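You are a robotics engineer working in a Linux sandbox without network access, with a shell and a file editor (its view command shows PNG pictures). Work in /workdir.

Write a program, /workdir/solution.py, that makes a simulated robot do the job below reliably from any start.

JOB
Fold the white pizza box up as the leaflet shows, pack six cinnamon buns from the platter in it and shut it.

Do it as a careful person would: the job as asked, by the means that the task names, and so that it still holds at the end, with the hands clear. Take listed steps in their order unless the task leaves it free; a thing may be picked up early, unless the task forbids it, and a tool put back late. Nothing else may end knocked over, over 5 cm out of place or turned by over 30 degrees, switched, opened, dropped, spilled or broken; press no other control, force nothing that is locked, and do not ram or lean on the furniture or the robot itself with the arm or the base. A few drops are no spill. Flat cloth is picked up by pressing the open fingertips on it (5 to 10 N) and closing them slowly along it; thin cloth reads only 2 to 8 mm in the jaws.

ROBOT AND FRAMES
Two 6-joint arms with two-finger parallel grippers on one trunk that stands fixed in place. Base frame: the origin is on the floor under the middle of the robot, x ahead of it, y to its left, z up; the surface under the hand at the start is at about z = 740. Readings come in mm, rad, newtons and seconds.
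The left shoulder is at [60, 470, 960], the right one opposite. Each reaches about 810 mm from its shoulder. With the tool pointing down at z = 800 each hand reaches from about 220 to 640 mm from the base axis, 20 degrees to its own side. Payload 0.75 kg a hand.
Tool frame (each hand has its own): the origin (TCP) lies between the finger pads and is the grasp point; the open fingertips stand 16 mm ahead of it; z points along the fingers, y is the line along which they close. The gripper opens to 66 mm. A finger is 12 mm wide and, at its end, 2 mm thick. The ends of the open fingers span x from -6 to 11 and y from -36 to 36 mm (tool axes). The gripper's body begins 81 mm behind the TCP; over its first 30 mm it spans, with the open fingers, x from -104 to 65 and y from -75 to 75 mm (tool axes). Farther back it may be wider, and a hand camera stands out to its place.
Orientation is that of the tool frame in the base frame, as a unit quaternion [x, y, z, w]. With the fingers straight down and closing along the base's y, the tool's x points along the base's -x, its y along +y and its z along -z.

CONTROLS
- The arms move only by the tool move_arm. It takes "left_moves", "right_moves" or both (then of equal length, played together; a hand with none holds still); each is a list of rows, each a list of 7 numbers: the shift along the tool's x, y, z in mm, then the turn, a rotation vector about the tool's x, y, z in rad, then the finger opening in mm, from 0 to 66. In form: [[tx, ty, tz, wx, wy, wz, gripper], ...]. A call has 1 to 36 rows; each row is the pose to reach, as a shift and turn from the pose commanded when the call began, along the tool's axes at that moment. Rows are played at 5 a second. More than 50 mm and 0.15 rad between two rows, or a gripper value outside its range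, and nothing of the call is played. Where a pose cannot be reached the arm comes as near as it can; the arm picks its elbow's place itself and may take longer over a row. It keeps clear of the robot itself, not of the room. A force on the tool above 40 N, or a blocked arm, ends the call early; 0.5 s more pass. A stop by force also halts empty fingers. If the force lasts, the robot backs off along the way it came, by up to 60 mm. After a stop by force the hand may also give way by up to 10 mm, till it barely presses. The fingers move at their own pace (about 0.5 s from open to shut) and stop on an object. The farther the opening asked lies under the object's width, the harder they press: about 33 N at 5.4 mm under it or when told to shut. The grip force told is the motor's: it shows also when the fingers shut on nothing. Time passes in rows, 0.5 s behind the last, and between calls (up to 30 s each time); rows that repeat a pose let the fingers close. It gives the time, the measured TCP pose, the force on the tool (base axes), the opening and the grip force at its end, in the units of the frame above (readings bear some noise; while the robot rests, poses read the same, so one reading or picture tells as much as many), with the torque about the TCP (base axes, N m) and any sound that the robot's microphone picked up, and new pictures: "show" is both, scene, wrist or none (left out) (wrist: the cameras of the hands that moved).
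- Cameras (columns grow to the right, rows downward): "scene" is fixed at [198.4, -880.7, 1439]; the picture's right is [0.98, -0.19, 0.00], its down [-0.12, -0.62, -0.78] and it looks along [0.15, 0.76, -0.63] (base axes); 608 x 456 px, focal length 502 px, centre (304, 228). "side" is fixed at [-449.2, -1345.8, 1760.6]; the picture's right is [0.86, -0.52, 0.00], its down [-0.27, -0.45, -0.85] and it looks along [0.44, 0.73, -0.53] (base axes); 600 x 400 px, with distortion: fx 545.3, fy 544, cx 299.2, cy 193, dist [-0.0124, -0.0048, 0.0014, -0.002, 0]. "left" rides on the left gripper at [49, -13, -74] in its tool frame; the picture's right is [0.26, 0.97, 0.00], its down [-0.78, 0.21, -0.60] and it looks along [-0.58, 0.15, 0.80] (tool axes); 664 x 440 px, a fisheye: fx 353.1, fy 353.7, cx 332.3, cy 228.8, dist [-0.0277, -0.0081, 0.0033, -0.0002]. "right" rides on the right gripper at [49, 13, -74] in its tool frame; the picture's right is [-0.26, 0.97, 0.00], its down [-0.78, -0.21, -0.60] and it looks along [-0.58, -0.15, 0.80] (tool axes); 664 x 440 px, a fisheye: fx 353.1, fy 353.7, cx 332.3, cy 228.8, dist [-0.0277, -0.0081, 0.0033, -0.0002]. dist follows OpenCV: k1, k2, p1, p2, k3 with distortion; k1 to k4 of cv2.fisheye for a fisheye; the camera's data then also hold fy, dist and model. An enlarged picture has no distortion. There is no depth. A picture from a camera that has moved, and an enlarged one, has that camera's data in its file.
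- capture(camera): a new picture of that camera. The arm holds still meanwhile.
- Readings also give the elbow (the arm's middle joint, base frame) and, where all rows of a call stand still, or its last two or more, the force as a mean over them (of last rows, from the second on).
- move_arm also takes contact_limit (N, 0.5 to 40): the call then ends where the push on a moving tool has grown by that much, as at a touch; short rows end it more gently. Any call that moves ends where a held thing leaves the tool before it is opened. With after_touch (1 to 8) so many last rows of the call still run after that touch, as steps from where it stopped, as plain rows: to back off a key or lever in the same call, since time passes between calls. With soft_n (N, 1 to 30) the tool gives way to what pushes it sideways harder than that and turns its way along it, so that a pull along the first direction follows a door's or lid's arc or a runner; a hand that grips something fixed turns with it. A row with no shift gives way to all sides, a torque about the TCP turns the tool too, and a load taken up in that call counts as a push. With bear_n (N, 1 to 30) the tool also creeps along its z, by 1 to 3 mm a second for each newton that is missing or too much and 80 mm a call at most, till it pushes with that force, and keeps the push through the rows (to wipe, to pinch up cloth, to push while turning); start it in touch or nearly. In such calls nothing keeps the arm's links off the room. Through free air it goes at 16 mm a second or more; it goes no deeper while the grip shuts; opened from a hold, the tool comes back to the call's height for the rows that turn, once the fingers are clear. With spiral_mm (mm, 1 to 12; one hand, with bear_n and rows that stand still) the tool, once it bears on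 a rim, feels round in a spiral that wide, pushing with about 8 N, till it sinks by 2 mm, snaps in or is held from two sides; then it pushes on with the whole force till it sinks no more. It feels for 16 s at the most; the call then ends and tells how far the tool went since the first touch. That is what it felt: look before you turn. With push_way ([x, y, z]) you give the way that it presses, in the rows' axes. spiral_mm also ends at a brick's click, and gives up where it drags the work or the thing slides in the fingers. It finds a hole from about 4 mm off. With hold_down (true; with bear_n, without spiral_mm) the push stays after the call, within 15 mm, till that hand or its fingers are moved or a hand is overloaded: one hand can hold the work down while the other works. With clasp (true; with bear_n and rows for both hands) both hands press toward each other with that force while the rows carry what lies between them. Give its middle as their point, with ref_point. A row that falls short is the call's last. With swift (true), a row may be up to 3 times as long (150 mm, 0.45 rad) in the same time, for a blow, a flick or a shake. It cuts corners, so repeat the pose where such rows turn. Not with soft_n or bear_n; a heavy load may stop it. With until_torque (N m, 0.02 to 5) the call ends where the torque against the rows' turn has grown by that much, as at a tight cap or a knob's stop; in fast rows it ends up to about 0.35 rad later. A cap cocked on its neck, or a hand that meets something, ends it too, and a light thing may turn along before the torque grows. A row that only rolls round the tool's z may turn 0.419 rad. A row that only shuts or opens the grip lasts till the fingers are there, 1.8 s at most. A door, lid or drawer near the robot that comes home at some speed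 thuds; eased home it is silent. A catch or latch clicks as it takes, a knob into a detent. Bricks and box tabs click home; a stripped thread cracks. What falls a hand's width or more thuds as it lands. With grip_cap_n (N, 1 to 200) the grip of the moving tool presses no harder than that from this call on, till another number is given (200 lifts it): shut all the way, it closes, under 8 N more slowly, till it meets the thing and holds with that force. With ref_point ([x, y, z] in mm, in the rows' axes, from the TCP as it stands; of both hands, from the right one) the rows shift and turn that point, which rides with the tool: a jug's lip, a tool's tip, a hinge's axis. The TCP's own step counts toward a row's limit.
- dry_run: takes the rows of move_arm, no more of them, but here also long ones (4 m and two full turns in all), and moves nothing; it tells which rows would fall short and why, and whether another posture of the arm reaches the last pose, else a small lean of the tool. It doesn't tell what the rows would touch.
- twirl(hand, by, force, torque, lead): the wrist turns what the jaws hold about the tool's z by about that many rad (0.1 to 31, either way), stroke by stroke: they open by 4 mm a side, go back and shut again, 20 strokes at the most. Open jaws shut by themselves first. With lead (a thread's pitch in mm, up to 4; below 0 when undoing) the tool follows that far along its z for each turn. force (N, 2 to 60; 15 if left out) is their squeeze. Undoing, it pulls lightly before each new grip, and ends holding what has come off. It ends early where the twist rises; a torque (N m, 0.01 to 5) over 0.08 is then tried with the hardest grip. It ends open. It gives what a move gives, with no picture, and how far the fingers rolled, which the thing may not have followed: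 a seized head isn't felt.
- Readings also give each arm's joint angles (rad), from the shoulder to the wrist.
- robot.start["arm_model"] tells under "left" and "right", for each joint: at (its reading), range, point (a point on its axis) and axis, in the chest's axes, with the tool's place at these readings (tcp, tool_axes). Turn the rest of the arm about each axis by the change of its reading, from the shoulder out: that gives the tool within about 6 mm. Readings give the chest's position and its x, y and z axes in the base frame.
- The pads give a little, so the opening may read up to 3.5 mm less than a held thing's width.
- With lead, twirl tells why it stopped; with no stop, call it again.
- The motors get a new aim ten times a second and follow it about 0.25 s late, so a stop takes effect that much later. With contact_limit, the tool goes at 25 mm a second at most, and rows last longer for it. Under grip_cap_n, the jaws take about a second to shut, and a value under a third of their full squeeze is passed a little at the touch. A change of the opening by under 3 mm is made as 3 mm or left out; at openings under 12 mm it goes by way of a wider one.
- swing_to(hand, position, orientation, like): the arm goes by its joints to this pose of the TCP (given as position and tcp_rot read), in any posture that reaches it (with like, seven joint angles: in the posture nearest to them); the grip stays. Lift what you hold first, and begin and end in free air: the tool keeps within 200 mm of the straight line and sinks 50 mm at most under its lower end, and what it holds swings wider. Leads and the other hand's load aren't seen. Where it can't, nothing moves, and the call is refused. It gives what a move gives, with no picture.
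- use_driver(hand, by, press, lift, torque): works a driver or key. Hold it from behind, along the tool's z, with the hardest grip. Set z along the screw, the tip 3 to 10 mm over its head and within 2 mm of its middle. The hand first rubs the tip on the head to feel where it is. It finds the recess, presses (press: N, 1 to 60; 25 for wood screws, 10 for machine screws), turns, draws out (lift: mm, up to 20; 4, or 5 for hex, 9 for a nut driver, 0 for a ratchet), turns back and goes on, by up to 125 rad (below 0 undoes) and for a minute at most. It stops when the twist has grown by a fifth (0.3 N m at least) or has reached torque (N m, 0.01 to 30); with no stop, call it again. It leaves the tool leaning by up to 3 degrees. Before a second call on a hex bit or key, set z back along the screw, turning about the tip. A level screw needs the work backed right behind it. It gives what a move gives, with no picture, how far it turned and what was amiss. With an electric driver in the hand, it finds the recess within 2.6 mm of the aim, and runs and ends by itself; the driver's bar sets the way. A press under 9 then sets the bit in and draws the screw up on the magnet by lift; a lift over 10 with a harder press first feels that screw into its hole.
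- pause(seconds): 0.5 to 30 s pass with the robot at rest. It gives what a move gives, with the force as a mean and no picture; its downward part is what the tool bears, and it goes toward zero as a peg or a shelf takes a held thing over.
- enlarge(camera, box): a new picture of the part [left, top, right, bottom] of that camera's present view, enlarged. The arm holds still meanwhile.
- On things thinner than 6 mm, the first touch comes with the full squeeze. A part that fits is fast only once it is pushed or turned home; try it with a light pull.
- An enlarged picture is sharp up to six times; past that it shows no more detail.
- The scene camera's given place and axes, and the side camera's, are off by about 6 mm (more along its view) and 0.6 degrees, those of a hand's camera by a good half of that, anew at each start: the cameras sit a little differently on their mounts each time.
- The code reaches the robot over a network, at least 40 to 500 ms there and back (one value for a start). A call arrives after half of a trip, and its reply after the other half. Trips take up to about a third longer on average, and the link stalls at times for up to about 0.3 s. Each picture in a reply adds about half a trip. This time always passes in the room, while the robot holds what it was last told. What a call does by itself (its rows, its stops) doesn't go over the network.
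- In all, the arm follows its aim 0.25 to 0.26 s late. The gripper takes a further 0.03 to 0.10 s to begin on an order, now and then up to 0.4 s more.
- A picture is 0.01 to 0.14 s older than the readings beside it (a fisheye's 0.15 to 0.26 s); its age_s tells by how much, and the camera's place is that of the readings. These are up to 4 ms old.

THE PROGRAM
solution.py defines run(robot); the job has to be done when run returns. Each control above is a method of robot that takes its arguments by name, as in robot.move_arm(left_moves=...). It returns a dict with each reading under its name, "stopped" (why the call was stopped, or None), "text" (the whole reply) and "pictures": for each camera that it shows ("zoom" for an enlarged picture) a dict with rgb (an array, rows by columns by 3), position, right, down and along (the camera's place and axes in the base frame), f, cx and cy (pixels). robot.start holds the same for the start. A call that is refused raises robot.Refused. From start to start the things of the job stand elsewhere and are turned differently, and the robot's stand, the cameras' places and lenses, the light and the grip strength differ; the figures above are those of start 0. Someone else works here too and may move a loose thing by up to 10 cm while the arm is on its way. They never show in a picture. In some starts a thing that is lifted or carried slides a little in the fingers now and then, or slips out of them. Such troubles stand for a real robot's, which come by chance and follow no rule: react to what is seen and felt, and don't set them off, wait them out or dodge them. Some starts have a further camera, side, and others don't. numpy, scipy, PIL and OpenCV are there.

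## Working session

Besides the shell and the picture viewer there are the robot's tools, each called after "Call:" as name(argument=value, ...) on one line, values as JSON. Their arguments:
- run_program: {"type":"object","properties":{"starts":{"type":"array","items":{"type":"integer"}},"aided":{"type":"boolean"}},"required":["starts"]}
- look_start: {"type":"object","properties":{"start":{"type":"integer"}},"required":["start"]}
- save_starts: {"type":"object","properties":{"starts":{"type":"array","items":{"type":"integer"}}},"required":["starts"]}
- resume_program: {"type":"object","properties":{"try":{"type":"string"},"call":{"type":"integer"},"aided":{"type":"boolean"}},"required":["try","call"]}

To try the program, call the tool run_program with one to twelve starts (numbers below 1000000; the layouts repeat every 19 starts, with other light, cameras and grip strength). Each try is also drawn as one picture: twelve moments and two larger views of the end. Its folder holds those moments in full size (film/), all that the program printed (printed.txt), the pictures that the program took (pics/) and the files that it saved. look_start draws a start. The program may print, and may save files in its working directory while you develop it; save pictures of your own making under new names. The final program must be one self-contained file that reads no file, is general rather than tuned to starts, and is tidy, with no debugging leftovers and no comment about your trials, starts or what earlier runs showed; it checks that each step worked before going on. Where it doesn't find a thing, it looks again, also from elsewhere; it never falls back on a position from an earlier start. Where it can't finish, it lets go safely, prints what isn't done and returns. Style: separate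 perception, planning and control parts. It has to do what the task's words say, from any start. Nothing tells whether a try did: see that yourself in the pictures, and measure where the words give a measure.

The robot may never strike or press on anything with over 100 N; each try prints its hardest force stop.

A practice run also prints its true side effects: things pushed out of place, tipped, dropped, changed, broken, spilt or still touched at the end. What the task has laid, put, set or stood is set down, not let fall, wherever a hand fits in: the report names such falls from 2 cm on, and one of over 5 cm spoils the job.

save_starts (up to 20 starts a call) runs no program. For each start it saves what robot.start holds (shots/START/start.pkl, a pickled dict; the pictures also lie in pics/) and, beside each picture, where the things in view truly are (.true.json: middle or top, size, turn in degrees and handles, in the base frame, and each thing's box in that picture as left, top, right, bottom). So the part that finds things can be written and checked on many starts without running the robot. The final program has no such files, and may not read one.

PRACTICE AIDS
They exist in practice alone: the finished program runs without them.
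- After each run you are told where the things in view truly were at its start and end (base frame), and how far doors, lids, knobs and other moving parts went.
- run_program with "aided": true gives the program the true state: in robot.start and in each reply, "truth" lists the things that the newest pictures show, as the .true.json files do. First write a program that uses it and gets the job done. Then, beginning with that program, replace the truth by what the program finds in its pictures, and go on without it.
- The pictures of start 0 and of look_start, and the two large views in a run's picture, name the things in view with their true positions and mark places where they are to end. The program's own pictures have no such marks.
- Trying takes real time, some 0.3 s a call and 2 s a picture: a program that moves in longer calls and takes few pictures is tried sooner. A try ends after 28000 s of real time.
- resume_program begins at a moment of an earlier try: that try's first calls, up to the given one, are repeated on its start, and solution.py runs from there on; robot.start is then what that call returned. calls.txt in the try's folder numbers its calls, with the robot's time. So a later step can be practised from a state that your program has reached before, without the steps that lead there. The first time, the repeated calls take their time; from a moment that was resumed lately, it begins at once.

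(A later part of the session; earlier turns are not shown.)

```bash
cd /workdir && wc -l src/*.py && sed -n 1,420p src/d_control.py
```

```text
   321 src/a_geometry.py
   434 src/b_perception.py
   420 src/c_planning.py
   596 src/d_control.py
   456 src/e_job.py
  2227 total


# ======================================================================================
# Control
# ======================================================================================

class Stopped(Exception):
    """A move ended before its last row."""


class Arm:
    """Moves one hand to true poses, allowing for joint offsets, sag and friction."""

    SAG = np.array([0, 2.75, 3.1, 12, 9, 0]) / 1000             # rad per N m of the arm's own weight
    FRICTION = np.array([4.2, 0.5, 0, 3, 2, 6]) / 1000          # rad
    LOAD_FRICTION = np.array([0, 1.75, 2.5, 0, 0, 0]) / 1000    # rad per N m
    STIFFNESS = np.array([130, 215, 210, 80, 130, 30.0])        # N m per rad
    FREE_TRIM = 0.02                                            # rad
    LOAD_TRIM = np.array([50, 40, 28, 25, 25, 20]) / 1000       # rad; about 15 N at the fingertips

    other, carrying, pressing, clicks = None, False, False, 0

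    def __init__(self, robot, side):
        self.robot, self.side, self.kinematics = robot, side, Kinematics(side)
        self.reading, self.opening, self.way = robot.start, OPEN, np.zeros(6)
        self.given_mount = np.linalg.inv(self.read_pose) @ given_place(robot.start["pictures"][side])
        self.set_calibration(np.zeros(6), self.given_mount)
        self.rest_here()

    def set_calibration(self, offsets, mount):
        self.offsets, self.mount = offsets, mount

    @property
    def read_pose(self):
        return pose(self.reading[f"{self.side}_position"],
                    Rotation.from_quat(self.reading[f"{self.side}_tcp_rot"]).as_matrix())

    @property
    def joints(self):
        return self.kinematics.inverse(self.read_pose)

    @property
    def pose(self):
        return self.kinematics.forward(self.joints + self.offsets)

    @property
    def goal(self):
        return self.kinematics.forward(self.aim + self.offsets)

    @property
    def gap(self):
        return self.reading[f"{self.side}_finger_gap"]

    def rest_here(self):
        """Take the present pose as the goal, and reckon the command that holds the free arm there."""
        self.aim, self.trim, self.unsure = self.joints, np.zeros(6), True
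        self.command = self.command_for(self.pose, np.zeros(3))

    def joints_for(self, target):
        """The readings at a true pose. Where that is just out of reach, the hand leans about its fingertips."""
        tips = carry(target, [TIP_X, 0, TIP_Z])
        axis = unit(np.cross(target[:3, 2], tips - self.kinematics.shoulder))
        for lean in np.linspace(0, 0.1, 21):
            joints = self.kinematics.inverse(from_twist(np.r_[tips, lean * axis]) @ pose(-tips) @ target) - self.offsets
            if joints[2] > Kinematics.STRETCHED:
                break
        return joints

    def misreading(self, target):
        """The step from a true pose to the one that is commanded for it."""
        joints = self.kinematics.inverse(target)
        commanded = joints - self.offsets - self.SAG * self.kinematics.gravity(joints)
        return np.linalg.inv(self.kinematics.forward(joints)) @ self.kinematics.forward(commanded)

    def command_for(self, target, push):
        """The pose to command so that the hand comes to a true pose and pushes there."""
        joints = self.joints_for(target)
        moved, self.pressing = abs(joints - self.aim) > 0.0006, bool(np.any(push))
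        self.way, self.aim = np.where(moved, np.sign(joints - self.aim), self.way), np.where(moved, joints, self.aim)
        tool, axes, points = self.kinematics.chain(joints)
        torque = np.cross(axes, (carry(tool, [0, 0, TIP_Z]) - points) / 1000) @ push
        weight = self.kinematics.gravity(joints)
        friction = (self.FRICTION + self.LOAD_FRICTION * abs(weight - torque)) * self.way
        return self.kinematics.forward(joints - self.SAG * weight + friction + torque / self.STIFFNESS + self.trim)

    def note(self, reading):
        """Take in a reply, and tell why its call ended early. After a stop the robot holds both hands where they are."""
        self.reading, self.clicks = reading, self.clicks + len(re.findall(r"heard:.*click", reading["text"]))
        why = reading["stopped"] or next((key for key in reading if "out of reach" in key), None)
        if why:
            self.aim = self.joints
            self.hold_still()
        if reading["stopped"]:
            self.other.reading = reading
            self.other.hold_still()
        return why

    def hold_still(self):
        self.way, self.unsure = np.zeros(6), True
        self.command = self.kinematics.forward(self.joints - self.SAG * self.kinematics.gravity(self.joints))

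    def call(self, rows, **options):
        return self.note(self.robot.move_arm(**{f"{self.side}_moves": np.array(rows, float).tolist()}, **options))

    def press_again(self, command):
        for _ in range(3):
            rows = [[*twist_between(self.command, step), self.opening] for step in self.rows_between(self.command, command)]
            self.command = command
            if "left the tool" not in (self.call(rows) or ""):
                return

    def send(self, rows, **options):
        """Play rows and tell how many are done. Card that slides from between the fingers is no reason to stop."""
        others_command = self.other.command
        why = self.call(rows, **options)
        if not why:
            return len(rows)
        if self.reading["stopped"] and self.other.pressing and f"({self.other.side} hand): the force" not in why:
            self.other.press_again(others_command)
        if self.carrying or "left the tool" not in why:
            raise Stopped(why)
        row = re.search(r"row (\d+)", why)
        return max(1, int(row[1]) - 1 if row else len(rows) - 1)

    def rows_between(self, start, end):
        """Commands that lead from one to another in steps that a row allows and the joints can follow."""
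        swing = abs(self.kinematics.inverse(end) - self.kinematics.inverse(start)).max()
        turn = np.linalg.norm(twist_between(start, end)[3:])
        return poses_between(start, end, 48, np.clip(turn * 0.3 / max(swing, 1e-6), 0.02, 0.145))

    def play(self, poses, grips=None, push=(0, 0, 0), **options):
        """Go through true poses, one to a row, pushing with the given force."""
        grips = np.clip(np.broadcast_to(self.opening if grips is None else grips, len(poses)), 0, OPEN)
        steps = [(self.command_for(target, force), grip)
                 for target, grip, force in zip(poses, grips, np.broadcast_to(push, (len(poses), 3)))]
        while steps:
            starts = [self.command] + [command for command, _ in steps]
            steps = [(step, grip) for start, (command, grip) in zip(starts, steps)
                     for step in self.rows_between(start, command)]
            rows = [[*twist_between(self.command, step), grip] for step, grip in steps[:36]]
            self.command, self.opening = steps[len(rows) - 1]
            steps = steps[self.send(rows, **options):]
        self.aim = self.joints_for(poses[-1])

    def move(self, target, grip=None, step=30, turn=0.1, **options):
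        self.play(poses_between(self.goal, target, step, turn) + [target], grip, **options)

    def travel(self, target, grip=None, step=44, **options):
        """A long move through free air: the TCP goes straight, while the joints pick the way to turn.

        What the hand misses by at the end is partly friction, and partly an error in the reckoned command.
        """
        start, joints, self.trim = self.goal, self.joints_for(target), np.zeros(6)
        path = [self.kinematics.forward(self.aim + share * (joints - self.aim) + self.offsets)
                for share in np.linspace(0, 1, 21)]
        turn = sum(np.linalg.norm(twist_between(a, b)[3:]) for a, b in zip(path, path[1:]))
        count = int(max(np.linalg.norm(target[:3, 3] - start[:3, 3]) / step, turn / 0.13)) + 1
        poses = [pose(start[:3, 3] + share * (target[:3, 3] - start[:3, 3]),
                      self.kinematics.forward(self.aim + share * (joints - self.aim) + self.offsets)[:3, :3])
                 for share in np.arange(1, count + 1) / count]
        self.play(poses + [target], grip, **options)
        error = twist_between(self.goal, self.pose) * (0.9 if self.unsure else 0.3)
        self.command, self.unsure = self.command @ from_twist(error), False
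        if np.linalg.norm(error[:3]) > 5:
            self.move(target)

    def grip(self, opening, **options):
        self.opening = opening
        self.send([[0, 0, 0, 0, 0, 0, opening]], **options)

    def wait(self, seconds):
        self.send([[0, 0, 0, 0, 0, 0, self.opening]] * int(5 * seconds))

    def tips_in(self, frame, finger=0.0):
        """Where the point between the fingertips is in a frame; with `finger` at -1 or 1, one fingertip."""
        return carry(np.linalg.inv(frame) @ self.pose, [TIP_X, finger * self.gap / 2, TIP_Z])

    def error(self):
        twist = twist_between(self.goal, self.pose)
        return max(np.linalg.norm(twist[:3]), 140 * np.linalg.norm(twist[3:]))

    def settle(self, tolerance=0.8, limit=0.006, tries=3):
        """Trim the command until the hand is where it should be."""
        for _ in range(tries):
            if self.error() < tolerance:
                return
            error = self.aim - self.joints
            error[abs(error) < 0.0008] = 0
            self.trim = np.clip(self.trim + error * np.where(np.sign(error) == self.way, 0.9, 0.5), -limit, limit)
            self.way = np.where(error != 0, np.sign(error), self.way)
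            self.play([self.goal] * 2)

    def follow(self, poses, grips, tolerance=3):
        """Go through poses against a load that yields, pushing harder where the hand lags."""
        for target, grip in zip(poses, grips):
            self.play([target], grip)
            self.settle(tolerance, self.LOAD_TRIM, 2)

    def capture(self):
        """A picture of the hand's camera, and the joint readings that go with it."""
        data = self.robot.capture(camera=self.side)["pictures"][self.side]
        return data, self.kinematics.inverse(given_place(data) @ np.linalg.inv(self.given_mount))

    def picture(self, data=None, joints=None):
        if data is None:
            data, joints = self.capture()
        tool = self.kinematics.forward(joints + self.offsets)
        return Picture(data, tool @ self.mount, finger_hulls(tool, self.gap))


PRESS = (0, 0, -20)


def touch_down(arm, tool, opening, tolerance=0.8, **options):
    """Come down from above to a pose on the card and press there."""
    arm.move(raised(tool, 4), opening, step=28, **options)
    arm.settle(tolerance)
    arm.play([raised(tool, 1.5), tool, tool, tool], push=[(0, 0, 0)] * 2 + [PRESS] * 2)
    if arm.pose[2, 3] > tool[2, 3] + 3.5:
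        raise Stopped("the fingers came down on something else")


def lift_clear(arm, height=CLEAR):
    """Raise the hand straight up until its fingertips are clear of the box."""
    for _ in range(3):
        with contextlib.suppress(Stopped):
            arm.move(raised(arm.goal, max(0, TABLE + height + TIP_Z - arm.goal[2, 3])), step=36)
        if arm.error() > 14:
            arm.rest_here()
        if arm.pose[2, 3] > TABLE + min(height, 200):
            return
    raise Stopped(f"the {arm.side} hand can't rise")


def drag(arm, frame, shift):
    """Slide the box over the table under the pressing fingertips."""
    start, lag = frame @ DRAG, 7
    arm.travel(raised(start, CLEAR), OPEN)
    arm.move(start)
    arm.play([start] * 2, push=(0, 0, -12))
    arm.move(pose([*(shift + lag * unit(shift)), 0]) @ start, step=10, push=(0, 0, -12))


def slide_by_side(arm, side, frame, goal):
    """Take a standing side between the fingers and slide the box to another place."""
    arm.travel(raised(frame @ handle(side), CLEAR - 24), 56)
    arm.move(frame @ handle(side))
    arm.grip(0, grip_cap_n=18)
    try:
        arm.move(goal @ handle(side), step=14, turn=0.05)
    finally:
        arm.grip(56)


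def square_side(arm, side, frame):
    """Stand a side upright between the fingers; its crease's friction then keeps most of that."""
    arm.travel(raised(frame @ handle(side), CLEAR - 24), 56)
    arm.move(frame @ handle(side))
    arm.grip(0, grip_cap_n=12)
    arm.grip(44)


class Pinch:
    """One go at a crease: the hand rocks about the fingertip that presses beside it, and the other lifts the flap."""

    def __init__(self, arm, frame, crease, box):
        self.arm, self.frame, self.crease = arm, frame, crease
        self.angle, self.overhang = crease.angle(box), crease.overhang(box)
        self.flat, self.folds_over = self.angle < 14, self.angle > 50 and crease.overfold is not None
        if self.folds_over:
            self.inset = min(crease.length - 5, 61 - self.overhang)
        else:
            self.inset = min(crease.insets[not self.flat], 62 - self.overhang)
        self.tilt = -np.degrees(2.7 / (self.inset + crease.length)) if self.flat else -2.0
        self.gap, self.lean = min(OPEN, self.inset + self.overhang + 6), crease.side_lean(arm, frame, self.inset)

    def hand(self, tilt, gap):
        return self.frame @ self.crease.hand(self.inset, tilt, gap, 0, self.lean)

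    def rock(self, *stages, squeeze=None, push=PRESS, **options):
        """Each stage is (tilt, gap, most degrees to a row). The fingers answer sooner than the arm, so they wait a row."""
        rows = [(self.tilt, self.gap)]
        for tilt, gap, pace in stages:
            count = int(np.ceil(max(1, abs(tilt - rows[-1][0]) / pace, abs(gap - rows[-1][1]) / 5)))
            rows += list(np.linspace(rows[-1], (tilt, gap), count + 1)[1:])
        self.tilt, self.gap = rows[-1]
        grips = [gap for _, gap in rows] if squeeze is None else squeeze
        self.arm.play([self.hand(*row) for row in rows[1:] + rows[-1:]], grips, push, **options)

    def raise_flap(self):
        span = self.inset + self.overhang
        squeeze = span - 24 if self.flat else 0
        self.rock((self.tilt, span + 0.5, 1), grip_cap_n=12 if self.flat else 8)
        if self.flat:
            self.arm.grip(squeeze)
            gap = self.arm.gap
            if gap > squeeze + 6:
                self.rock((1, gap, 0.7), (6, gap, 1.2), (16, gap, 2), squeeze=squeeze)
        else:
            self.rock((self.tilt, span - 2.5, 1), (self.tilt, span - 2.5, 1), squeeze=squeeze)
            self.rock((16, self.arm.gap, 3), squeeze=squeeze)
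        for tilt in (28, 41, min(self.crease.tilt, 54 - abs(self.lean) / 4 if self.angle < 28 else 48)):
            if self.arm.gap < (max(self.gap - 8, squeeze + 4) if squeeze else 5):
                return
            self.rock((tilt, self.arm.gap, 3), squeeze=squeeze)

    def fold_over(self):
        slope, tilt = 180 - self.crease.overfold, 42
        gap = (self.inset * sin(slope) + CARD / 2) / sin(slope + tilt)
        self.rock((20, min(self.gap, self.inset + 12), 6), (tilt, gap, 6), grip_cap_n=25)
        if self.crease.pressed and self.inset > 38:
            lift = np.array([2, 5, 8, 8, 8, 4, 0])
            poses = [self.frame @ self.crease.hand(self.inset - k * cos(tilt), tilt, gap - k, k * 0.3, self.lean) for k in lift]
            self.arm.play(poses, gap - lift, np.outer(1 + lift / 11, PRESS))

    def let_go(self):
        self.tilt, self.gap = self.crease.tilt_of(np.linalg.inv(self.frame) @ self.arm.pose), self.arm.gap
        self.rock((max(self.tilt - 8, -1.5), min(OPEN, self.gap + 6), 6), (-1.5, OPEN, 7), push=(0, 0, -15))

    def run(self):
        touch_down(self.arm, self.hand(self.tilt, self.gap), self.gap)
        with contextlib.suppress(Stopped):
            self.fold_over() if self.folds_over else self.raise_flap()
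        self.let_go()


def sweep_ear(arm, frame, ear):
    start, opening = ear.hand(ear.SWEEP[0])
    arm.travel(raised(frame @ start, CLEAR), opening, grip_cap_n=25)
    touch_down(arm, frame @ start, opening, 1.5)
    poses, openings = zip(*ear.path())
    arm.play([frame @ tool for tool in poses], openings, PRESS)


def hold_down(arm, tool, opening=0):
    """Press the fingertips on the card, and stay so."""
    arm.travel(raised(tool, CLEAR), opening, grip_cap_n=20)
    arm.move(tool)
    arm.play([tool] * 2, push=PRESS)


def hold_front_wall(arm, frame):
    """Lay the closed fingers across the front wall and press it down, and stay so."""
    arm.travel(raised(frame @ ON_RIDGE, 45), 0, grip_cap_n=20)
    arm.move(frame @ ON_RIDGE, step=15)
    arm.play([frame @ ON_RIDGE] * 2, push=PRESS)


def sweep_back_ear(arm, frame, ear, end):
    start = frame @ ear.hand(-35)
    arm.travel(raised(start, CLEAR - ear.HEIGHT), 0, grip_cap_n=20)
    arm.move(start)
    arm.play([frame @ tool for tool in ear.path(end)])


class WallLock:
    """Both hands stand the front wall up, roll the inner wall down over the ears and press its tabs into their slots."""

    def __init__(self, left, right, frame):
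        self.left, self.right, self.frame = left, right, frame
        self.middle, self.most_force = RollOver.MIDDLE, 30

    def follow(self, path):
        self.left.follow([self.frame @ tool for tool, _ in path], [opening for _, opening in path])

    def stand_up(self, wall):
        """The left hand raises the wall and then bears on its inner part, which holds the box as well."""
        start = self.frame @ RollOver.approach(wall)
        self.left.travel(raised(start, CLEAR), OPEN, grip_cap_n=25)
        self.left.move(start)
        self.left.settle(1.5)
        self.follow(RollOver.raising(wall))
        tool, opening = RollOver.clamp()
        self.left.play([self.frame @ tool] * 6, opening, [(0, -2, -8)] * 3 + [(0, -4, -20)] * 3)

    def square_sides(self):
        """The inner wall passes the ears' corners only if the sides stand upright."""
        lift_clear(self.right)
        for sign in (1, -1):
            tool, opening = RollOver.squaring(sign)
            self.right.travel(raised(self.frame @ tool, CLEAR - 24), 56)
            self.right.move(self.frame @ tool)
            self.right.settle(1.5)
            self.right.grip(opening, grip_cap_n=12)
            self.right.grip(44)
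            lift_clear(self.right)
        hold_down(self.right, self.frame @ RollOver.HOLD, 10)

    def roll(self):
        """True if the inner wall has come to lie against the ears. Each go that is stopped eases the next."""
        self.left.play([self.left.pose] * 2, self.left.gap, (0, -2, -6))
        for _ in range(3):
            self.left.trim = np.zeros(6)
            with contextlib.suppress(Stopped):
                self.follow(RollOver.rolling())
                self.left.grip(0)
                if self.left.gap < 15:
                    return True
        return False

    def astride(self, height, lean=0.0):
        return self.frame @ RollOver.astride(self.middle, height, lean)

    def steady(self):
        """The left hand holds the doubled wall lightly and presses its fingertips on the base."""
        self.left.trim = np.zeros(6)
        self.left.grip(13)
        self.left.move(self.astride(10), step=8)
        self.left.settle(1.5, self.left.LOAD_TRIM)
        self.left.play([self.astride(5)] * 3, 13, (0, 0, -16))
        self.left.grip(0, grip_cap_n=5)
        self.middle = self.left.tips_in(self.frame)[1]

    def press(self, ridge, force):
        self.right.play([raised(ridge, -force / 8)] * 3, 0, (0, 0, -force))

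    def press_hard(self, ridge):
        """Press until the force reads just short of the robot's limit."""
        force = 16
        while force < self.most_force and (missing := 36 - self.right.reading["right_force"][2]) > 2:
```

```bash
cd /workdir && sed -n 420,600p src/d_control.py; cat dev/x_shut81.py; cat dev/h.py
```

```text
        while force < self.most_force and (missing := 36 - self.right.reading["right_force"][2]) > 2:
            force = min(force + min(missing / 2, 4), self.most_force)
            try:
                self.press(ridge, force)
            except Stopped:
                self.most_force, force = force - 2, force - 8

    def is_on(self, ridge):
        """Fingertips that miss the ridge sink too low."""
        return abs(self.right.pose[2, 3] - ridge[2, 3] - 1) < 6

    def click_home(self, ridge):
        """The left hand squeezes the tabs over the slots and lets them go while the right one presses."""
        left, clicks = self.left, self.left.clicks + self.right.clicks
        left.trim = np.zeros(6)
        left.play([self.astride(5)] * 3 + [self.astride(14, 2)] * 3, 15)
        for squeeze in (9, 12, 16, 16):
            with contextlib.suppress(Stopped):
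                self.press(ridge, 16)
                left.grip(0, grip_cap_n=squeeze)
                self.press_hard(ridge)
                left.grip(15)
                left.wait(1)
            if left.clicks + self.right.clicks > clicks:
                return True
            if not self.is_on(ridge):
                break
        self.steady()
        return False

    def seat(self, ridge):
        """Press the tabs into their slots. True at a click. The right hand comes and goes clear of the left one."""
        right, aside = self.right, pose([0, -90, 50]) @ ridge
        right.travel(aside, 0, grip_cap_n=20)
        try:
            right.travel(raised(ridge, 20))
            right.move(raised(ridge, 6))
            right.settle(1)
            self.press(ridge, 14)
            return self.is_on(ridge) and self.click_home(ridge)
        finally:
            right.move(raised(ridge, 20))
            right.move(aside)

    def let_go(self):
        """The left hand ends wide open, so that a wall that springs back doesn't cling to it."""
        self.left.trim = np.zeros(6)
        self.left.grip(OPEN)


def raise_lid(arm, frame, box):
    """Carry the lid up by its flap until the back wall stands, and back to where it will rest."""
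    flap, first = box.angles["lid flap"], Lid.slope(box)
    start = frame @ Lid.by_flap(first, flap)
    before = start @ pose([0, 0, -45])
    arm.travel(raised(before, 60), 30)
    arm.move(before)
    arm.settle(1.5)
    arm.move(start)
    arm.grip(0, grip_cap_n=10)
    try:
        if arm.gap > 1.3:
            arm.play([frame @ Lid.by_flap(slope, flap) for slope in (*np.arange(first + 5, 98, 5), *range(100, 44, -7))])
    finally:
        arm.grip(36)
        arm.move(arm.goal @ pose([0, 0, -50]))


class Shutting:
    """The right hand swings the lid over and stays behind the box. The left one takes the corner of lid and flap
    between its fingers, leads the flap down inside the front wall and presses the lid home."""

    OVER, LINE, LEAN = 58.0, 72.5, 42.0     # the lid's angle before the tuck; the v at which the front finger goes down
    WIDE, SNUG = 44.0, 31.0

    def __init__(self, left, right, left_frame, right_frame):
        self.left, self.right, self.left_frame, self.right_frame = left, right, left_frame, right_frame

    def lead(self, points, gaps, leans=LEAN, push=(0, 0, 0), finger=1):
        """Lead the left hand's front fingertip, or with `finger` at -1 its rear one, through points."""
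        self.left.play([self.left_frame @ Lid.hand(points[k], lean, finger * gap / 2)
                        for k, gap, lean in np.broadcast(range(len(points)), gaps, leans)], gaps, push)

    def backstop(self):
        return self.right.tips_in(self.right_frame, -1)[1]

    def swing_over(self, slope):
        """At the end the right hand feels its way forward until its rear finger has the back wall upright."""
        poses, openings = zip(*map(Lid.from_behind, [*np.arange(slope - 8, 90 + self.OVER, 5)] + [90 + self.OVER] * 2))
        before = self.right_frame @ poses[0] @ pose([0, 0, -90])
        self.right.travel(raised(before, 60), OPEN, grip_cap_n=20)
        self.right.move(before)
        self.right.move(self.right_frame @ poses[0])
        self.right.play([self.right_frame @ tool for tool in poses], openings)
        self.right.settle(1.5, Arm.FREE_TRIM, 2)
        self.right.play([self.right.goal] * 4, push=(0, 4, 0))
        self.right.play([pose([0, self.right.pose[1, 3] - self.right.goal[1, 3], 0]) @ self.right.goal] * 2)

    def bend_flap(self):
        self.left.move(raised(self.left_frame @ ON_RIDGE, 8))
        self.lead([(90, 70), (118, 85), (120, 125), (118, 175)], 0, (55, 50, 46, self.LEAN))
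        self.lead([(112, 178), (100, 178), (86, 174), Lid.on_flap(self.OVER, 10), Lid.on_flap(self.OVER, 10)], self.WIDE)
        self.left.settle(1.5)
        self.lead([Lid.on_flap(self.OVER, flap) for flap in range(22, 71, 8)], self.WIDE,
                  push=np.outer(np.linspace(0, 1, 7), (0, -2, -2)))

    def tuck(self, slope):
        """True if the flap has gone down inside the front wall. The line moves back as the backstop gives."""
        hold_front_wall(self.left, self.left_frame)
        self.swing_over(slope)
        backstop = self.backstop()
        self.bend_flap()
        self.lead([(self.LINE, height) for height in (118, 111, 105, 100)], self.WIDE, push=(0, -5, -1))
        for inward in (0, 3, 6):
            for heights in ((96, 92, 87, 82), (76, 70, 66, 66)):
                line = self.LINE - inward + np.clip(self.backstop() - backstop, -8, 2)
                self.lead([(line, height) for height in heights], self.SNUG, push=(0, -5, -1))
            if self.left.tips_in(self.left_frame, 1)[2] < 71:
                self.let_flap_go()
                return True
        self.lead([(line, 90), (85, 100), (110, 110), (135, 110)], self.WIDE)
        return False

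    def let_flap_go(self):
        """The rear finger stays on the lid, while the front one passes over the wall."""
        self.lead([(49, height) for height in (86, 85, 84, 83, 82)], (33, 38, 44, 51, 58), (39, 34, 28, 24, 20), finger=-1)

    def press_home(self):
        self.lead([(50, height) for height in (82, 82, 76, 70, 65, 62)], 58, 20, (0, 0, -2), -1)
        self.right.move(raised(self.right.goal, 40), OPEN)
        lift_clear(self.right, 170)
        for force in (2, 5, 8, 12):
            self.lead([(50, 59), (50, 57.5), (50, 57.5)], 58, 20, (0, 0, -force), -1)
            if self.left.tips_in(self.left_frame, -1)[2] < 58.5:
                break
        self.left.move(raised(self.left.goal, 12), step=4)


BUN_GRIP = 3.0


def holds_bun(arm):
    return 1.4 * BUN_RADIUS < arm.gap < 2.2 * BUN_RADIUS


def move_bun(arm, source, target):
    """Carry a bun between two tool poses, over the walls. If the way is barred, it goes back."""
    def over(tool):
        return raised(tool, TABLE + 104 - tool[2, 3])

    def set_down(tool):
        arm.travel(over(tool), step=36)
        arm.move(raised(tool, 30), step=25)
        if arm.error() > 16 and arm.pose[2, 3] > arm.goal[2, 3] - 6:
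            raise Stopped("something is in the bun's way")
        arm.settle(1.2, Arm.FREE_TRIM)
        arm.move(raised(tool, 1), step=10)

    arm.move(source @ pose([0, 0, -40]), OPEN)
    arm.settle(1.2, Arm.FREE_TRIM, 5)
    arm.move(source, step=15)
    if arm.pose[2, 3] > source[2, 3] + 6:
        raise Stopped("the fingers are not down beside the bun")
    arm.settle(2, Arm.FREE_TRIM, 1)
    arm.grip(0, grip_cap_n=BUN_GRIP)
    arm.carrying = True
    try:
        arm.move(over(source), step=20)
        if holds_bun(arm):
            set_down(target)
    except Stopped:
        if holds_bun(arm):
            arm.move(over(arm.goal), step=20)
            set_down(source)
    finally:
        arm.carrying = False
        arm.grip(min(OPEN, max(arm.gap + 6, 2 * BUN_RADIUS + 4)))
import sys; sys.path.insert(0,'/workdir/dev')
from h import *
spy()
def run(robot):
    st0=pickle.load(open('/workdir/shots/81/start.pkl','rb'))
    robot.start.setdefault('pictures',{})
    for k,v in st0['pictures'].items(): robot.start['pictures'].setdefault(k,v)
    J=revived(robot,'093_start81'); R=J.robot
    R.capture(camera='scene'); R.capture(camera='left'); R.capture(camera='side')
    J.box=R.truth().bent({**LOCKED,'back wall':26.,'lid':0.,'lid flap':46.,'left lid wing':90.,'right lid wing':90.,'left back ear':87.,'right back ear':87.}); log(show(J.box)); J.frame=J.box.frame
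    Proxy.verbose=True
    for n in ('swing_over','bend_flap','let_flap_go','press_home'):
        def w(n,f):
            def g(s,*a):
                if n=='let_flap_go': zoom(R,carry(J.box.frame,[0,20,70]),170)
                r=f(s,*a); zoom(R,carry(J.box.frame,[0,20,70]),170); return r
            return g
        setattr(Shutting,n,w(n,getattr(Shutting,n)))
    ld=Shutting.lead
    def lead(s,p,*a,**k):
        ld(s,p,*a,**k); log('     lead to',np.round(p[-1]),'front',s.left.tips_in(s.left_frame,1),'rear',s.left.tips_in(s.left_frame,-1),'back %.1f'%s.backstop())
    Shutting.lead=lead
    try: J.shut()
    except Exception: log(traceback.format_exc())
"""dev harness: logging proxy + checkpoints around final.py"""
import sys,pickle,time,traceback,os
sys.path.insert(0,'/workdir/dev')
import final
from final import *
np.set_printoptions(suppress=True,precision=1,linewidth=170)
LOG=open('log.txt','w')
def log(*a): print(*a,file=LOG,flush=True)
def short(n): return ''.join(w[0] for w in n.split())
def angles(r):
    o=[]
    for t in r.get('truth') or []:
        n=t['name']
        if n=='white pizza box': o.append('[%.0f %.0f %.0f %.0f t%s]'%(*t['centre'],(t['yaw']%360)-180,t['tilt']))
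        elif 'now' in t and abs(t['now'])>1.5: o.append('%s %.0f'%(short(n[16:]),t['now']))
    return ' '.join(o[:1]+sorted(o[1:]))
def show(b): return None if b is None else '[%.1f %.1f %.1f] '%(b.x,b.y,b.yaw)+' '.join(sorted('%s %.0f'%(short(n),a) for n,a in b.angles.items() if abs(a)>1.5))
class Proxy:
    verbose=False
    def __init__(s,robot,n=0):
        Proxy.me=s;s._r=robot;s.n=n;s.start=robot.start;s.Refused=robot.Refused;s.last=robot.start;s.known={};s.note(robot.start)
    def note(s,r):
        s.last=r; s.t=r.get('t',getattr(s,'t',0))
        for t in r.get('truth') or []:
            if t['name']=='white pizza box': s.known['box']=t
            elif 'now' in t: s.known[t['name'][16:]]=t['now']
    def truth(s):
        t=s.known['box']; return Box(t['centre'][0],t['centre'][1],t['yaw']%360-180,{h:s.known.get(h,0.) for h in HINGES})
    def __getattr__(s,k):
        f=getattr(s._r,k)
        def g(**kw):
            s.n+=1; r=f(**kw); s.note(r)
            snd=[l for l in r['text'].split('\n') if 'ound' in l or 'heard' in l]
            oor=[str(x)+':'+str(r[x])[:160] for x in r if 'reach' in x]
            if oor: log('  OOR',s.n,*oor)
            if k=='move_arm' and (s.verbose or r['stopped'] or snd):
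                h='left' if 'left_moves' in kw else 'right'
                log('  .',s.n,h[0],'t%.0f'%r['t'],'F%.0f,%.0f,%.0f'%tuple(r[h+'_force']),'g',r[h+'_finger_gap'],r[h+'_grasp_force'],(r['stopped'] or '')[:100],snd or '',angles(r))
            return r
        return g
def tips(A):
    T=A.pose;g=A.gap/2
    return 'h%.1f,%.1f'%tuple((T@[TIP_X,y,16,1])[2]-740 for y in (-g,g))
def st(A,tag=''):
    r=A.reading; log(tag,A.side[0],'t%.0f'%r['t'],'e%.0f,%.0f,%.0f'%tuple(A.pose[:3,3]-A.goal[:3,3]),'F%.0f,%.0f,%.0f'%tuple(r[A.side+'_force']),'g',A.gap,r[A.side+'_grasp_force'],angles(r))
SC={}
def zoom(robot,X,half=110,cam='scene'):
    if cam not in SC: SC[cam]=robot.capture(camera=cam)['pictures'][cam]
    p=SC[cam]
    d=np.array(X)-p['position']; z=d@p['along']; q=np.array([p['f']*(d@p['right'])/z+p['cx'],p['f']*(d@p['down'])/z+p['cy']]); w=half*p['f']/z
    H,W=p['rgb'].shape[:2]; q=np.clip(q,[w,w*.75],[W-w,H-w*.75])
    r=robot.enlarge(camera=cam,box=[int(q[0]-w),int(q[1]-w*.75),int(q[0]+w),int(q[1]+w*.75)]); log('   zoom',angles(r)); return r
class P(pickle.Pickler):
    def persistent_id(s,o): return 'robot' if isinstance(o,Proxy) else None
def stages(robot,init,L,stop=None):
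    t=robot.start.get('t',0); robot=Proxy(robot)
    key=lambda r:'/workdir/dev/ck/%.1f_%.1f_%.1f.pkl'%(r['t'],r['right_position'][0],r['left_position'][0])
    if t>0.5:
        import glob; num=lambda f:np.array(f.split('/')[-1][:-4].split('_'),float); f=min(glob.glob('/workdir/dev/ck/*_*.pkl'),key=lambda f:abs(num(f)-num(key(robot.start)))@[3,1,1])
        u=pickle.Unpickler(open(f,'rb')); u.persistent_load=lambda _:robot
        J,robot.n,robot.known,last=u.load(); [setattr(A,'unsure',getattr(A,'unsure',False)) for A in (J.left,J.right)]; i=[n for n,_ in L].index({'square':'fw'}.get(last,last))+1
    else: J=init(robot); i=0
    for name,f in L[i:]:
        log('==',name); t0=time.time()
        try: f(J)
        except Exception:
            log(''.join(traceback.format_exc().splitlines(True)[-7:])); zoom(robot,robot.truth().frame[:3,3],220); return
        r=robot.pause(seconds=0.5)
        P(open(key(r),'wb')).dump((J,robot.n,robot.known,name)); log('CKPT',name,'call',robot.n,'t%.0f'%r['t'],'real %.0f'%(time.time()-t0),angles(r))
        if name==stop: break
def spy():
    """log what the job sees beside the truth"""
    def wrap(cls,name,after=None,before=None):
        f=getattr(cls,name)
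        def g(*a,**k):
            if before: before(*a,**k)
            r=f(*a,**k)
            if after: after(r,*a,**k)
            return r
        setattr(cls,name,g)
    def looked(r,J,arm,*a,**k):
        T=J.robot.truth(); b=J.box; seen={t['name'][16:] for t in J.robot.last.get('truth') or []}
        d=' '.join('%s %.0f/%.0f'%(short(n),b.angles[n],T.angles[n]) for n in HINGES if n in seen and (abs(b.angles[n]-T.angles[n])>3.5 or (a and n in a[0])))
        if not a and max(abs(b.x-T.x),abs(b.y-T.y))<6 and all(abs(b.angles[n]-T.angles[n])<7 for n in HINGES if n in seen): return
        log('look',J.robot.n,arm.side[0],'t%.0f'%J.robot.t,'[%.0f %.0f %.0f] d%.0f,%.0f,%.0f'%(T.x,T.y,T.yaw,b.x-T.x,b.y-T.y,b.yaw-T.yaw),'z%.1f a%.1f,%.1f'%(J.frame[2,3]-740,*np.degrees(J.frame[2,:2])),d)
    wrap(Job,'look',looked)
    def tb(r,pictures,box,*a):
        R=Proxy.me; f='look%04d.pkl'%R.n
        if r is None: log('   LOST',R.n)
        if not os.path.exists(f): pickle.dump(([(p.data,p.place,p.fingers) for p in pictures],box,a,R.truth()),open(f,'wb'))
    wrap(final,'track_box',tb)
    def pic(r,s,data,place=None,fingers=()): s.data=data; s.fingers=fingers
    wrap(Picture,'__init__',pic)
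    wrap(final,'drag',before=lambda arm,f,sh:log('drag',sh))
    wrap(final,'slide_by_side',before=lambda arm,side,f,g:log('slide',side,g[:2,3],'%.0f'%np.degrees(np.arctan2(g[1,0],g[0,0]))))
    wrap(final,'touch_down',lambda r,arm,*a,**k:log('   down','e%.1f,%.1f,%.1f'%tuple(arm.pose[:3,3]-arm.goal[:3,3]),'F%.0f'%arm.reading[arm.side+'_force'][2],tips(arm)))
    wrap(Pinch,'let_go',before=lambda s:log('   top tilt %.0f g %.0f'%(s.tilt,s.arm.gap),' '.join('%s %.0f'%(short(n),s.arm.robot.known.get(n,-99)) for n in [s.crease.name])))
    rh=Arm.rest_here
    def rest(s):
        if hasattr(s,'aim') and s.error()>8: log('   rezero',s.side[0],'%.0f,%.0f,%.0f'%tuple(s.pose[:3,3]-s.goal[:3,3]))
        rh(s)
    Arm.rest_here=rest
    pl=Arm.play
    def play(s,poses,grips=None,push=(0,0,0),**k):
        pl(s,poses,grips,push,**k)
        if np.shape(push)==(7,3): st(s,'   pressed')
    Arm.play=play
    def tbuns(J): return np.reshape([t['centre']+[t['tilt']] for t in J.robot.last.get('truth') or [] if t['name']=='cinnamon bun'],(-1,4))
    def buns(r,J,picture):
        T=tbuns(J); o=[]
        for b in r:
            d=T[:,:2]-b[:2]; k=np.linalg.norm(d,axis=1).argmin() if len(T) else None
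            o.append('?%.0f,%.0f'%tuple(b[:2]) if k is None or np.linalg.norm(d[k])>20 else '%.0f,%.0f'%tuple(-d[k]))
        o=['%d/%d'%(len(r),len(T))]+[x for x in o if x[0]=='?' or np.hypot(*map(float,x.split(',')))>8]+['TILT%.0f,%.0f,%.0f,t%.0f'%tuple(t) for t in T if t[3]>5]
        if len(o)>1: log('  buns',J.robot.n,'t%.0f'%J.robot.t,*o)
        pickle.dump((picture.data,picture.place,picture.fingers,T),open('buns%03d.pkl'%J.robot.n,'wb'))
    wrap(Job,'buns_in',buns)
    wrap(final,'move_bun',lambda r,arm,*a:st(arm,'  moved %s'%r))
    wrap(final,'holds_bun',lambda r,arm:st(arm,'  grip'))
    wrap(Job,'packed_buns',lambda r,*a:log('packed',*['%.0f,%.0f'%tuple(b) for b in r]))
    def gripping(s,o,**k):
        if k.get('grip_cap_n')==BUN_GRIP:
            T=np.reshape([t['centre'] for t in s.robot.last.get('truth') or [] if t['name']=='cinnamon bun'],(-1,3)); c=carry(s.pose,Packing.HELD)
            st(s,'  at bun '+('d%.0f,%.0f,%.0f'%tuple(c-T[np.linalg.norm(T-c,axis=1).argmin()]) if len(T) else ''))
    wrap(Arm,'grip',before=gripping)
    wrap(Shutting,'bend_flap',before=lambda s:st(s.right,'  backstop uvh %.0f,%.0f,%.0f'%tuple(s.right.tips_in(s.right_frame,-1))))
    wrap(Job,'retire',before=lambda J:log('RETIRE'))
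    for cls,names in ((WallLock,('stand_up','roll','steady','seat')),(Shutting,('swing_over','bend_flap','tuck','press_home'))):
        for n in names: wrap(cls,n,lambda r,s,*a,n=n:st(s.left,'  %s %s'%(n,r)))
    def pressed(r,s,tool,forces=0):
        T=s.right.robot.truth(); log('    press',forces,'e%.0f,%.0f,%.0f'%tuple(s.right.pose[:3,3]-tool[:3,3]),'uvh %.0f,%.0f,%.1f'%tuple(s.right.tips_in(T.frame)),'F%.0f'%s.right.reading['right_force'][2],'L%.0f,%.0f'%tuple(s.left.tips_in(T.frame)[1:]),'g',s.left.gap,'wt %.0f iw %.0f'%(T.angles['wall top'],T.angles['inner wall']))
    wrap(WallLock,'press',lambda r,s,tool,f:f<=16 and pressed(r,s,tool,f)); wrap(WallLock,'press_hard',pressed)
    wrap(Job,'close_in_on',lambda r,J,b,*a:r is None and log('  bun gone',b))
    tr=Arm.travel
    def travel(s,*a,**k):
        tr(s,*a,**k)
        if np.linalg.norm(s.pose[:3,3]-s.goal[:3,3])>8: log('   miss',s.side[0],'%.0f,%.0f,%.0f'%tuple(s.pose[:3,3]-s.goal[:3,3]))
    Arm.travel=travel
    wrap(Job,'is_shut',lambda r,J:log('is_shut',r,'%.0f+%.0f'%(J.box.angles['back wall'],J.box.angles['lid']),angles(J.robot.last)))
    wrap(final,'raise_lid',lambda r,arm,*a:st(arm,'  raised'))
    wrap(final,'calibrate',lambda r,arms,*a:log('cal',show(r[0]),r[1],*[np.degrees(A.offsets) for A in arms]))

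NAMES='survey clear sides ears roll fw lock bears wings flap lid pack shut'.split()
def whole(robot,stop=None,pre={}):
    def one(J,k):
        if NAMES[k] in pre: pre[NAMES[k]](J)
        J.persist(J.steps()[k][1])
    stages(robot,Job,[(n,lambda J,k=k:one(J,k)) for k,n in enumerate(NAMES)]+[('end',Job.retire)],stop)

def revived(robot,run,angles={}):
    """a Job at a resumed moment of an unaided try"""
    robot=Proxy(robot); J=Job(robot); cal,J.room=pickle.load(open('/workdir/dev/ck/cal%s.pkl'%run,'rb'))
    st0=pickle.load(open('/workdir/shots/%s/start.pkl'%run.split('start')[1],'rb'))
    for A in (J.left,J.right):
        A.given_mount=np.linalg.inv(pose(st0[A.side+'_position'],Rotation.from_quat(st0[A.side+'_tcp_rot']).as_matrix()))@given_place(st0['pictures'][A.side])
        A.set_calibration(*cal[A.side]); A.rest_here()
    return J
```

```bash
cd /workdir && sed -n 1,175p src/a_geometry.py
```

```text
"""Fold a pizza box, pack six buns in it and shut it.

The file has five parts: geometry and models, perception, planning, control, and the job's steps.
Lengths are in mm, forces in N and angles in degrees, except for the arms' joints (rad).
"""
import contextlib
import functools
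import itertools
import re

import cv2
import numpy as np
from scipy.ndimage import gaussian_filter, map_coordinates
from scipy.optimize import least_squares
from scipy.spatial.transform import Rotation


class Failed(Exception):
    """A step could not be done."""


# ======================================================================================
# Geometry and models
# ======================================================================================

TABLE = 740.0
DOWN = np.diag([-1.0, 1.0, -1.0])       # fingers down, closing along y
TIP_X, TIP_Z = 3.8, 16.0                # middle of the fingertips in the tool frame
OPEN = 66.0
PLATTER, PLATTER_TOP = np.array([260.0, 170.0]), TABLE + 10
BUNS, BUN_RADIUS, BUN_HEIGHT = 6, 25.0, 24.0


def sin(degrees):
    return np.sin(np.radians(degrees))


def cos(degrees):
    return np.cos(np.radians(degrees))


def unit(vector):
    vector = np.asarray(vector, float)
    return vector / (np.linalg.norm(vector, axis=-1, keepdims=True) + 1e-12)


def rot_x(degrees):
    c, s = cos(degrees), sin(degrees)
    return np.array([[1, 0, 0], [0, c, -s], [0, s, c]])


def rot_y(degrees):
    c, s = cos(degrees), sin(degrees)
    return np.array([[c, 0, s], [0, 1, 0], [-s, 0, c]])


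def rot_z(degrees):
    c, s = cos(degrees), sin(degrees)
    return np.array([[c, -s, 0], [s, c, 0], [0, 0, 1]])


def pose(position, rotation=np.eye(3)):
    frame = np.eye(4)
    frame[:3, :3], frame[:3, 3] = rotation, position
    return frame


def on_table(x, y, yaw):
    return pose([x, y, TABLE], rot_z(yaw))


def carry(frame, points):
    return np.asarray(points, float) @ frame[:3, :3].T + frame[:3, 3]


def from_twist(twist):
    return pose(twist[:3], Rotation.from_rotvec(twist[3:]).as_matrix())


def twist_between(start, end):
    """Shift and rotation vector that lead from one pose to another, in the first one's axes."""
    step = np.linalg.inv(start) @ end
    return np.r_[step[:3, 3], Rotation.from_matrix(step[:3, :3]).as_rotvec()]


def poses_between(start, end, step, turn):
    twist = twist_between(start, end)
    count = max(1, int(np.ceil(max(np.linalg.norm(twist[:3]) / step, np.linalg.norm(twist[3:]) / turn))))
    return [start @ from_twist(twist * k / count) for k in range(1, count + 1)]


def tool_pose(frame, point, rotation, finger=0.0):
    """Tool pose that puts the fingertip at tool y = `finger` on a point of a frame."""
    return frame @ pose(np.asarray(point, float) - rotation @ [TIP_X, finger, TIP_Z], rotation)


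class Kinematics:
    """One arm's six joints: waist, shoulder, elbow, forearm roll, wrist pitch and wrist roll."""

    UPPER, FORE, HAND = np.array([59.55, 0, 300.0]), 300.0, 199.8
    REACH, STRETCHED, LEAST_PITCH = 590.0, 0.725, 0.3       # of the wrist; the elbow's and the wrist's least bends
    LOW = np.array([-3.0, -1.8, 0.65, -3.0, 0.0, -3.0])
    HIGH = np.array([3.0, 1.2, 3.05, 3.0, 2.15, 3.0])

    def __init__(self, side):
        self.shoulder = np.array([60.0, 470.0 if side == "left" else -470.0, 960.0])

    def chain(self, joints):
        """The tool's pose, the joints' axes and a point on each."""
        links = ([0, 0, 0], [0, 0, 0], self.UPPER, [0, 0, self.FORE], [0, 0, 0], [0, 0, 0])
        rotation, point, axes, points = np.eye(3), self.shoulder, [], []
        for angle, link, axis in zip(np.degrees(joints), links, (2, 1, 1, 2, 1, 2)):
            point = point + rotation @ link
            rotation = rotation @ (rot_z if axis == 2 else rot_y)(angle)
            axes.append(rotation[:, axis])
            points.append(point)
        return pose(point + self.HAND * rotation[:, 2], rotation), np.array(axes), np.array(points)

    def forward(self, joints):
        return self.chain(joints)[0]

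    def inverse(self, tool):
        """Joint angles for a tool pose; beyond its reach the arm is taken as stretched."""
        wrist = tool[:3, 3] - self.HAND * tool[:3, 2] - self.shoulder
        upper, crank = np.linalg.norm(self.UPPER), np.arctan2(self.UPPER[0], self.UPPER[2])
        bend = np.arccos(np.clip((wrist @ wrist - upper ** 2 - self.FORE ** 2) / (2 * upper * self.FORE), -1, 1))
        waist = np.arctan2(wrist[1], wrist[0])
        shoulder = (np.arctan2(np.hypot(*wrist[:2]), wrist[2]) - crank
                    - np.arctan2(self.FORE * np.sin(bend), upper + self.FORE * np.cos(bend)))
        rest = (rot_z(np.degrees(waist)) @ rot_y(np.degrees(shoulder + bend + crank))).T @ tool[:3, :3]
        return np.array([waist, shoulder, bend + crank, np.arctan2(rest[1, 2], rest[0, 2]),
                         np.arccos(np.clip(rest[2, 2], -1, 1)), np.arctan2(rest[2, 1], -rest[2, 0])])

    def reaches(self, tool):
        joints = self.inverse(tool)
        return bool(np.all(joints > self.LOW) and np.all(joints < self.HIGH))

    def ease(self, tool):
        """How far (mm) a pose is from the stretched arm, and from the straight wrist at which the joints whirl."""
        wrist = tool[:3, 3] - self.HAND * tool[:3, 2] - self.shoulder
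        return min(self.REACH - np.linalg.norm(wrist), (self.inverse(tool)[4] - self.LEAST_PITCH) * self.HAND)

    def gravity(self, joints):
        """Torque of the arm's own weight on each joint (N m)."""
        tool, axes, points = self.chain(joints)
        masses = ((0.8, (points[1] + points[2]) / 2, 2), (0.7, (points[2] + points[4]) / 2, 3),
                  (0.9, 0.65 * points[4] + 0.35 * tool[:3, 3], 5))
        torque = np.zeros(6)
        for mass, middle, borne_by in masses:
            arms = (middle - points[:borne_by]) / 1000
            torque[:borne_by] -= 9.81 * mass * (arms[:, 1] * axes[:borne_by, 0] - arms[:, 0] * axes[:borne_by, 1])
        return torque


# The blank lies in the box frame: origin under the middle of the base, u across, v toward the
# front wall. "Right" is the side with u < 0.
CARD = 2.8
HALF_WIDTH, HALF_DEPTH, WALL = 101.5, 86.5, 53.5
LID_HINGE, LID_HALF_WIDTH, LID_DEPTH = -140.5, 97.5, 162.0


class Panel:
    """A convex piece of the blank. Its hinge passes through `hinge`, square to `outward`."""

    SPACING = 6.0

    def __init__(self, name, parent, hinge, outward, corners, creases, holes=()):
        self.name, self.parent = name, parent
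        self.hinge, self.outward = np.array([*hinge, CARD / 2]), np.array([*outward, 0.0])
        corners = np.array(corners, float)
        sides = self.sides_of(corners)
        self.corners = np.array([[*c, z] for c in corners for z in (0, CARD)])
        self.planes = np.array([[0, 0, 1, -CARD], [0, 0, -1, 0]] + [[*n, 0, -n @ a] for a, _, n in sides])
        self.white = np.array([True, True] + [k in creases for k in range(len(sides))])
        edges = [(*side, z, False) for side in sides for z in (0, CARD)]
```

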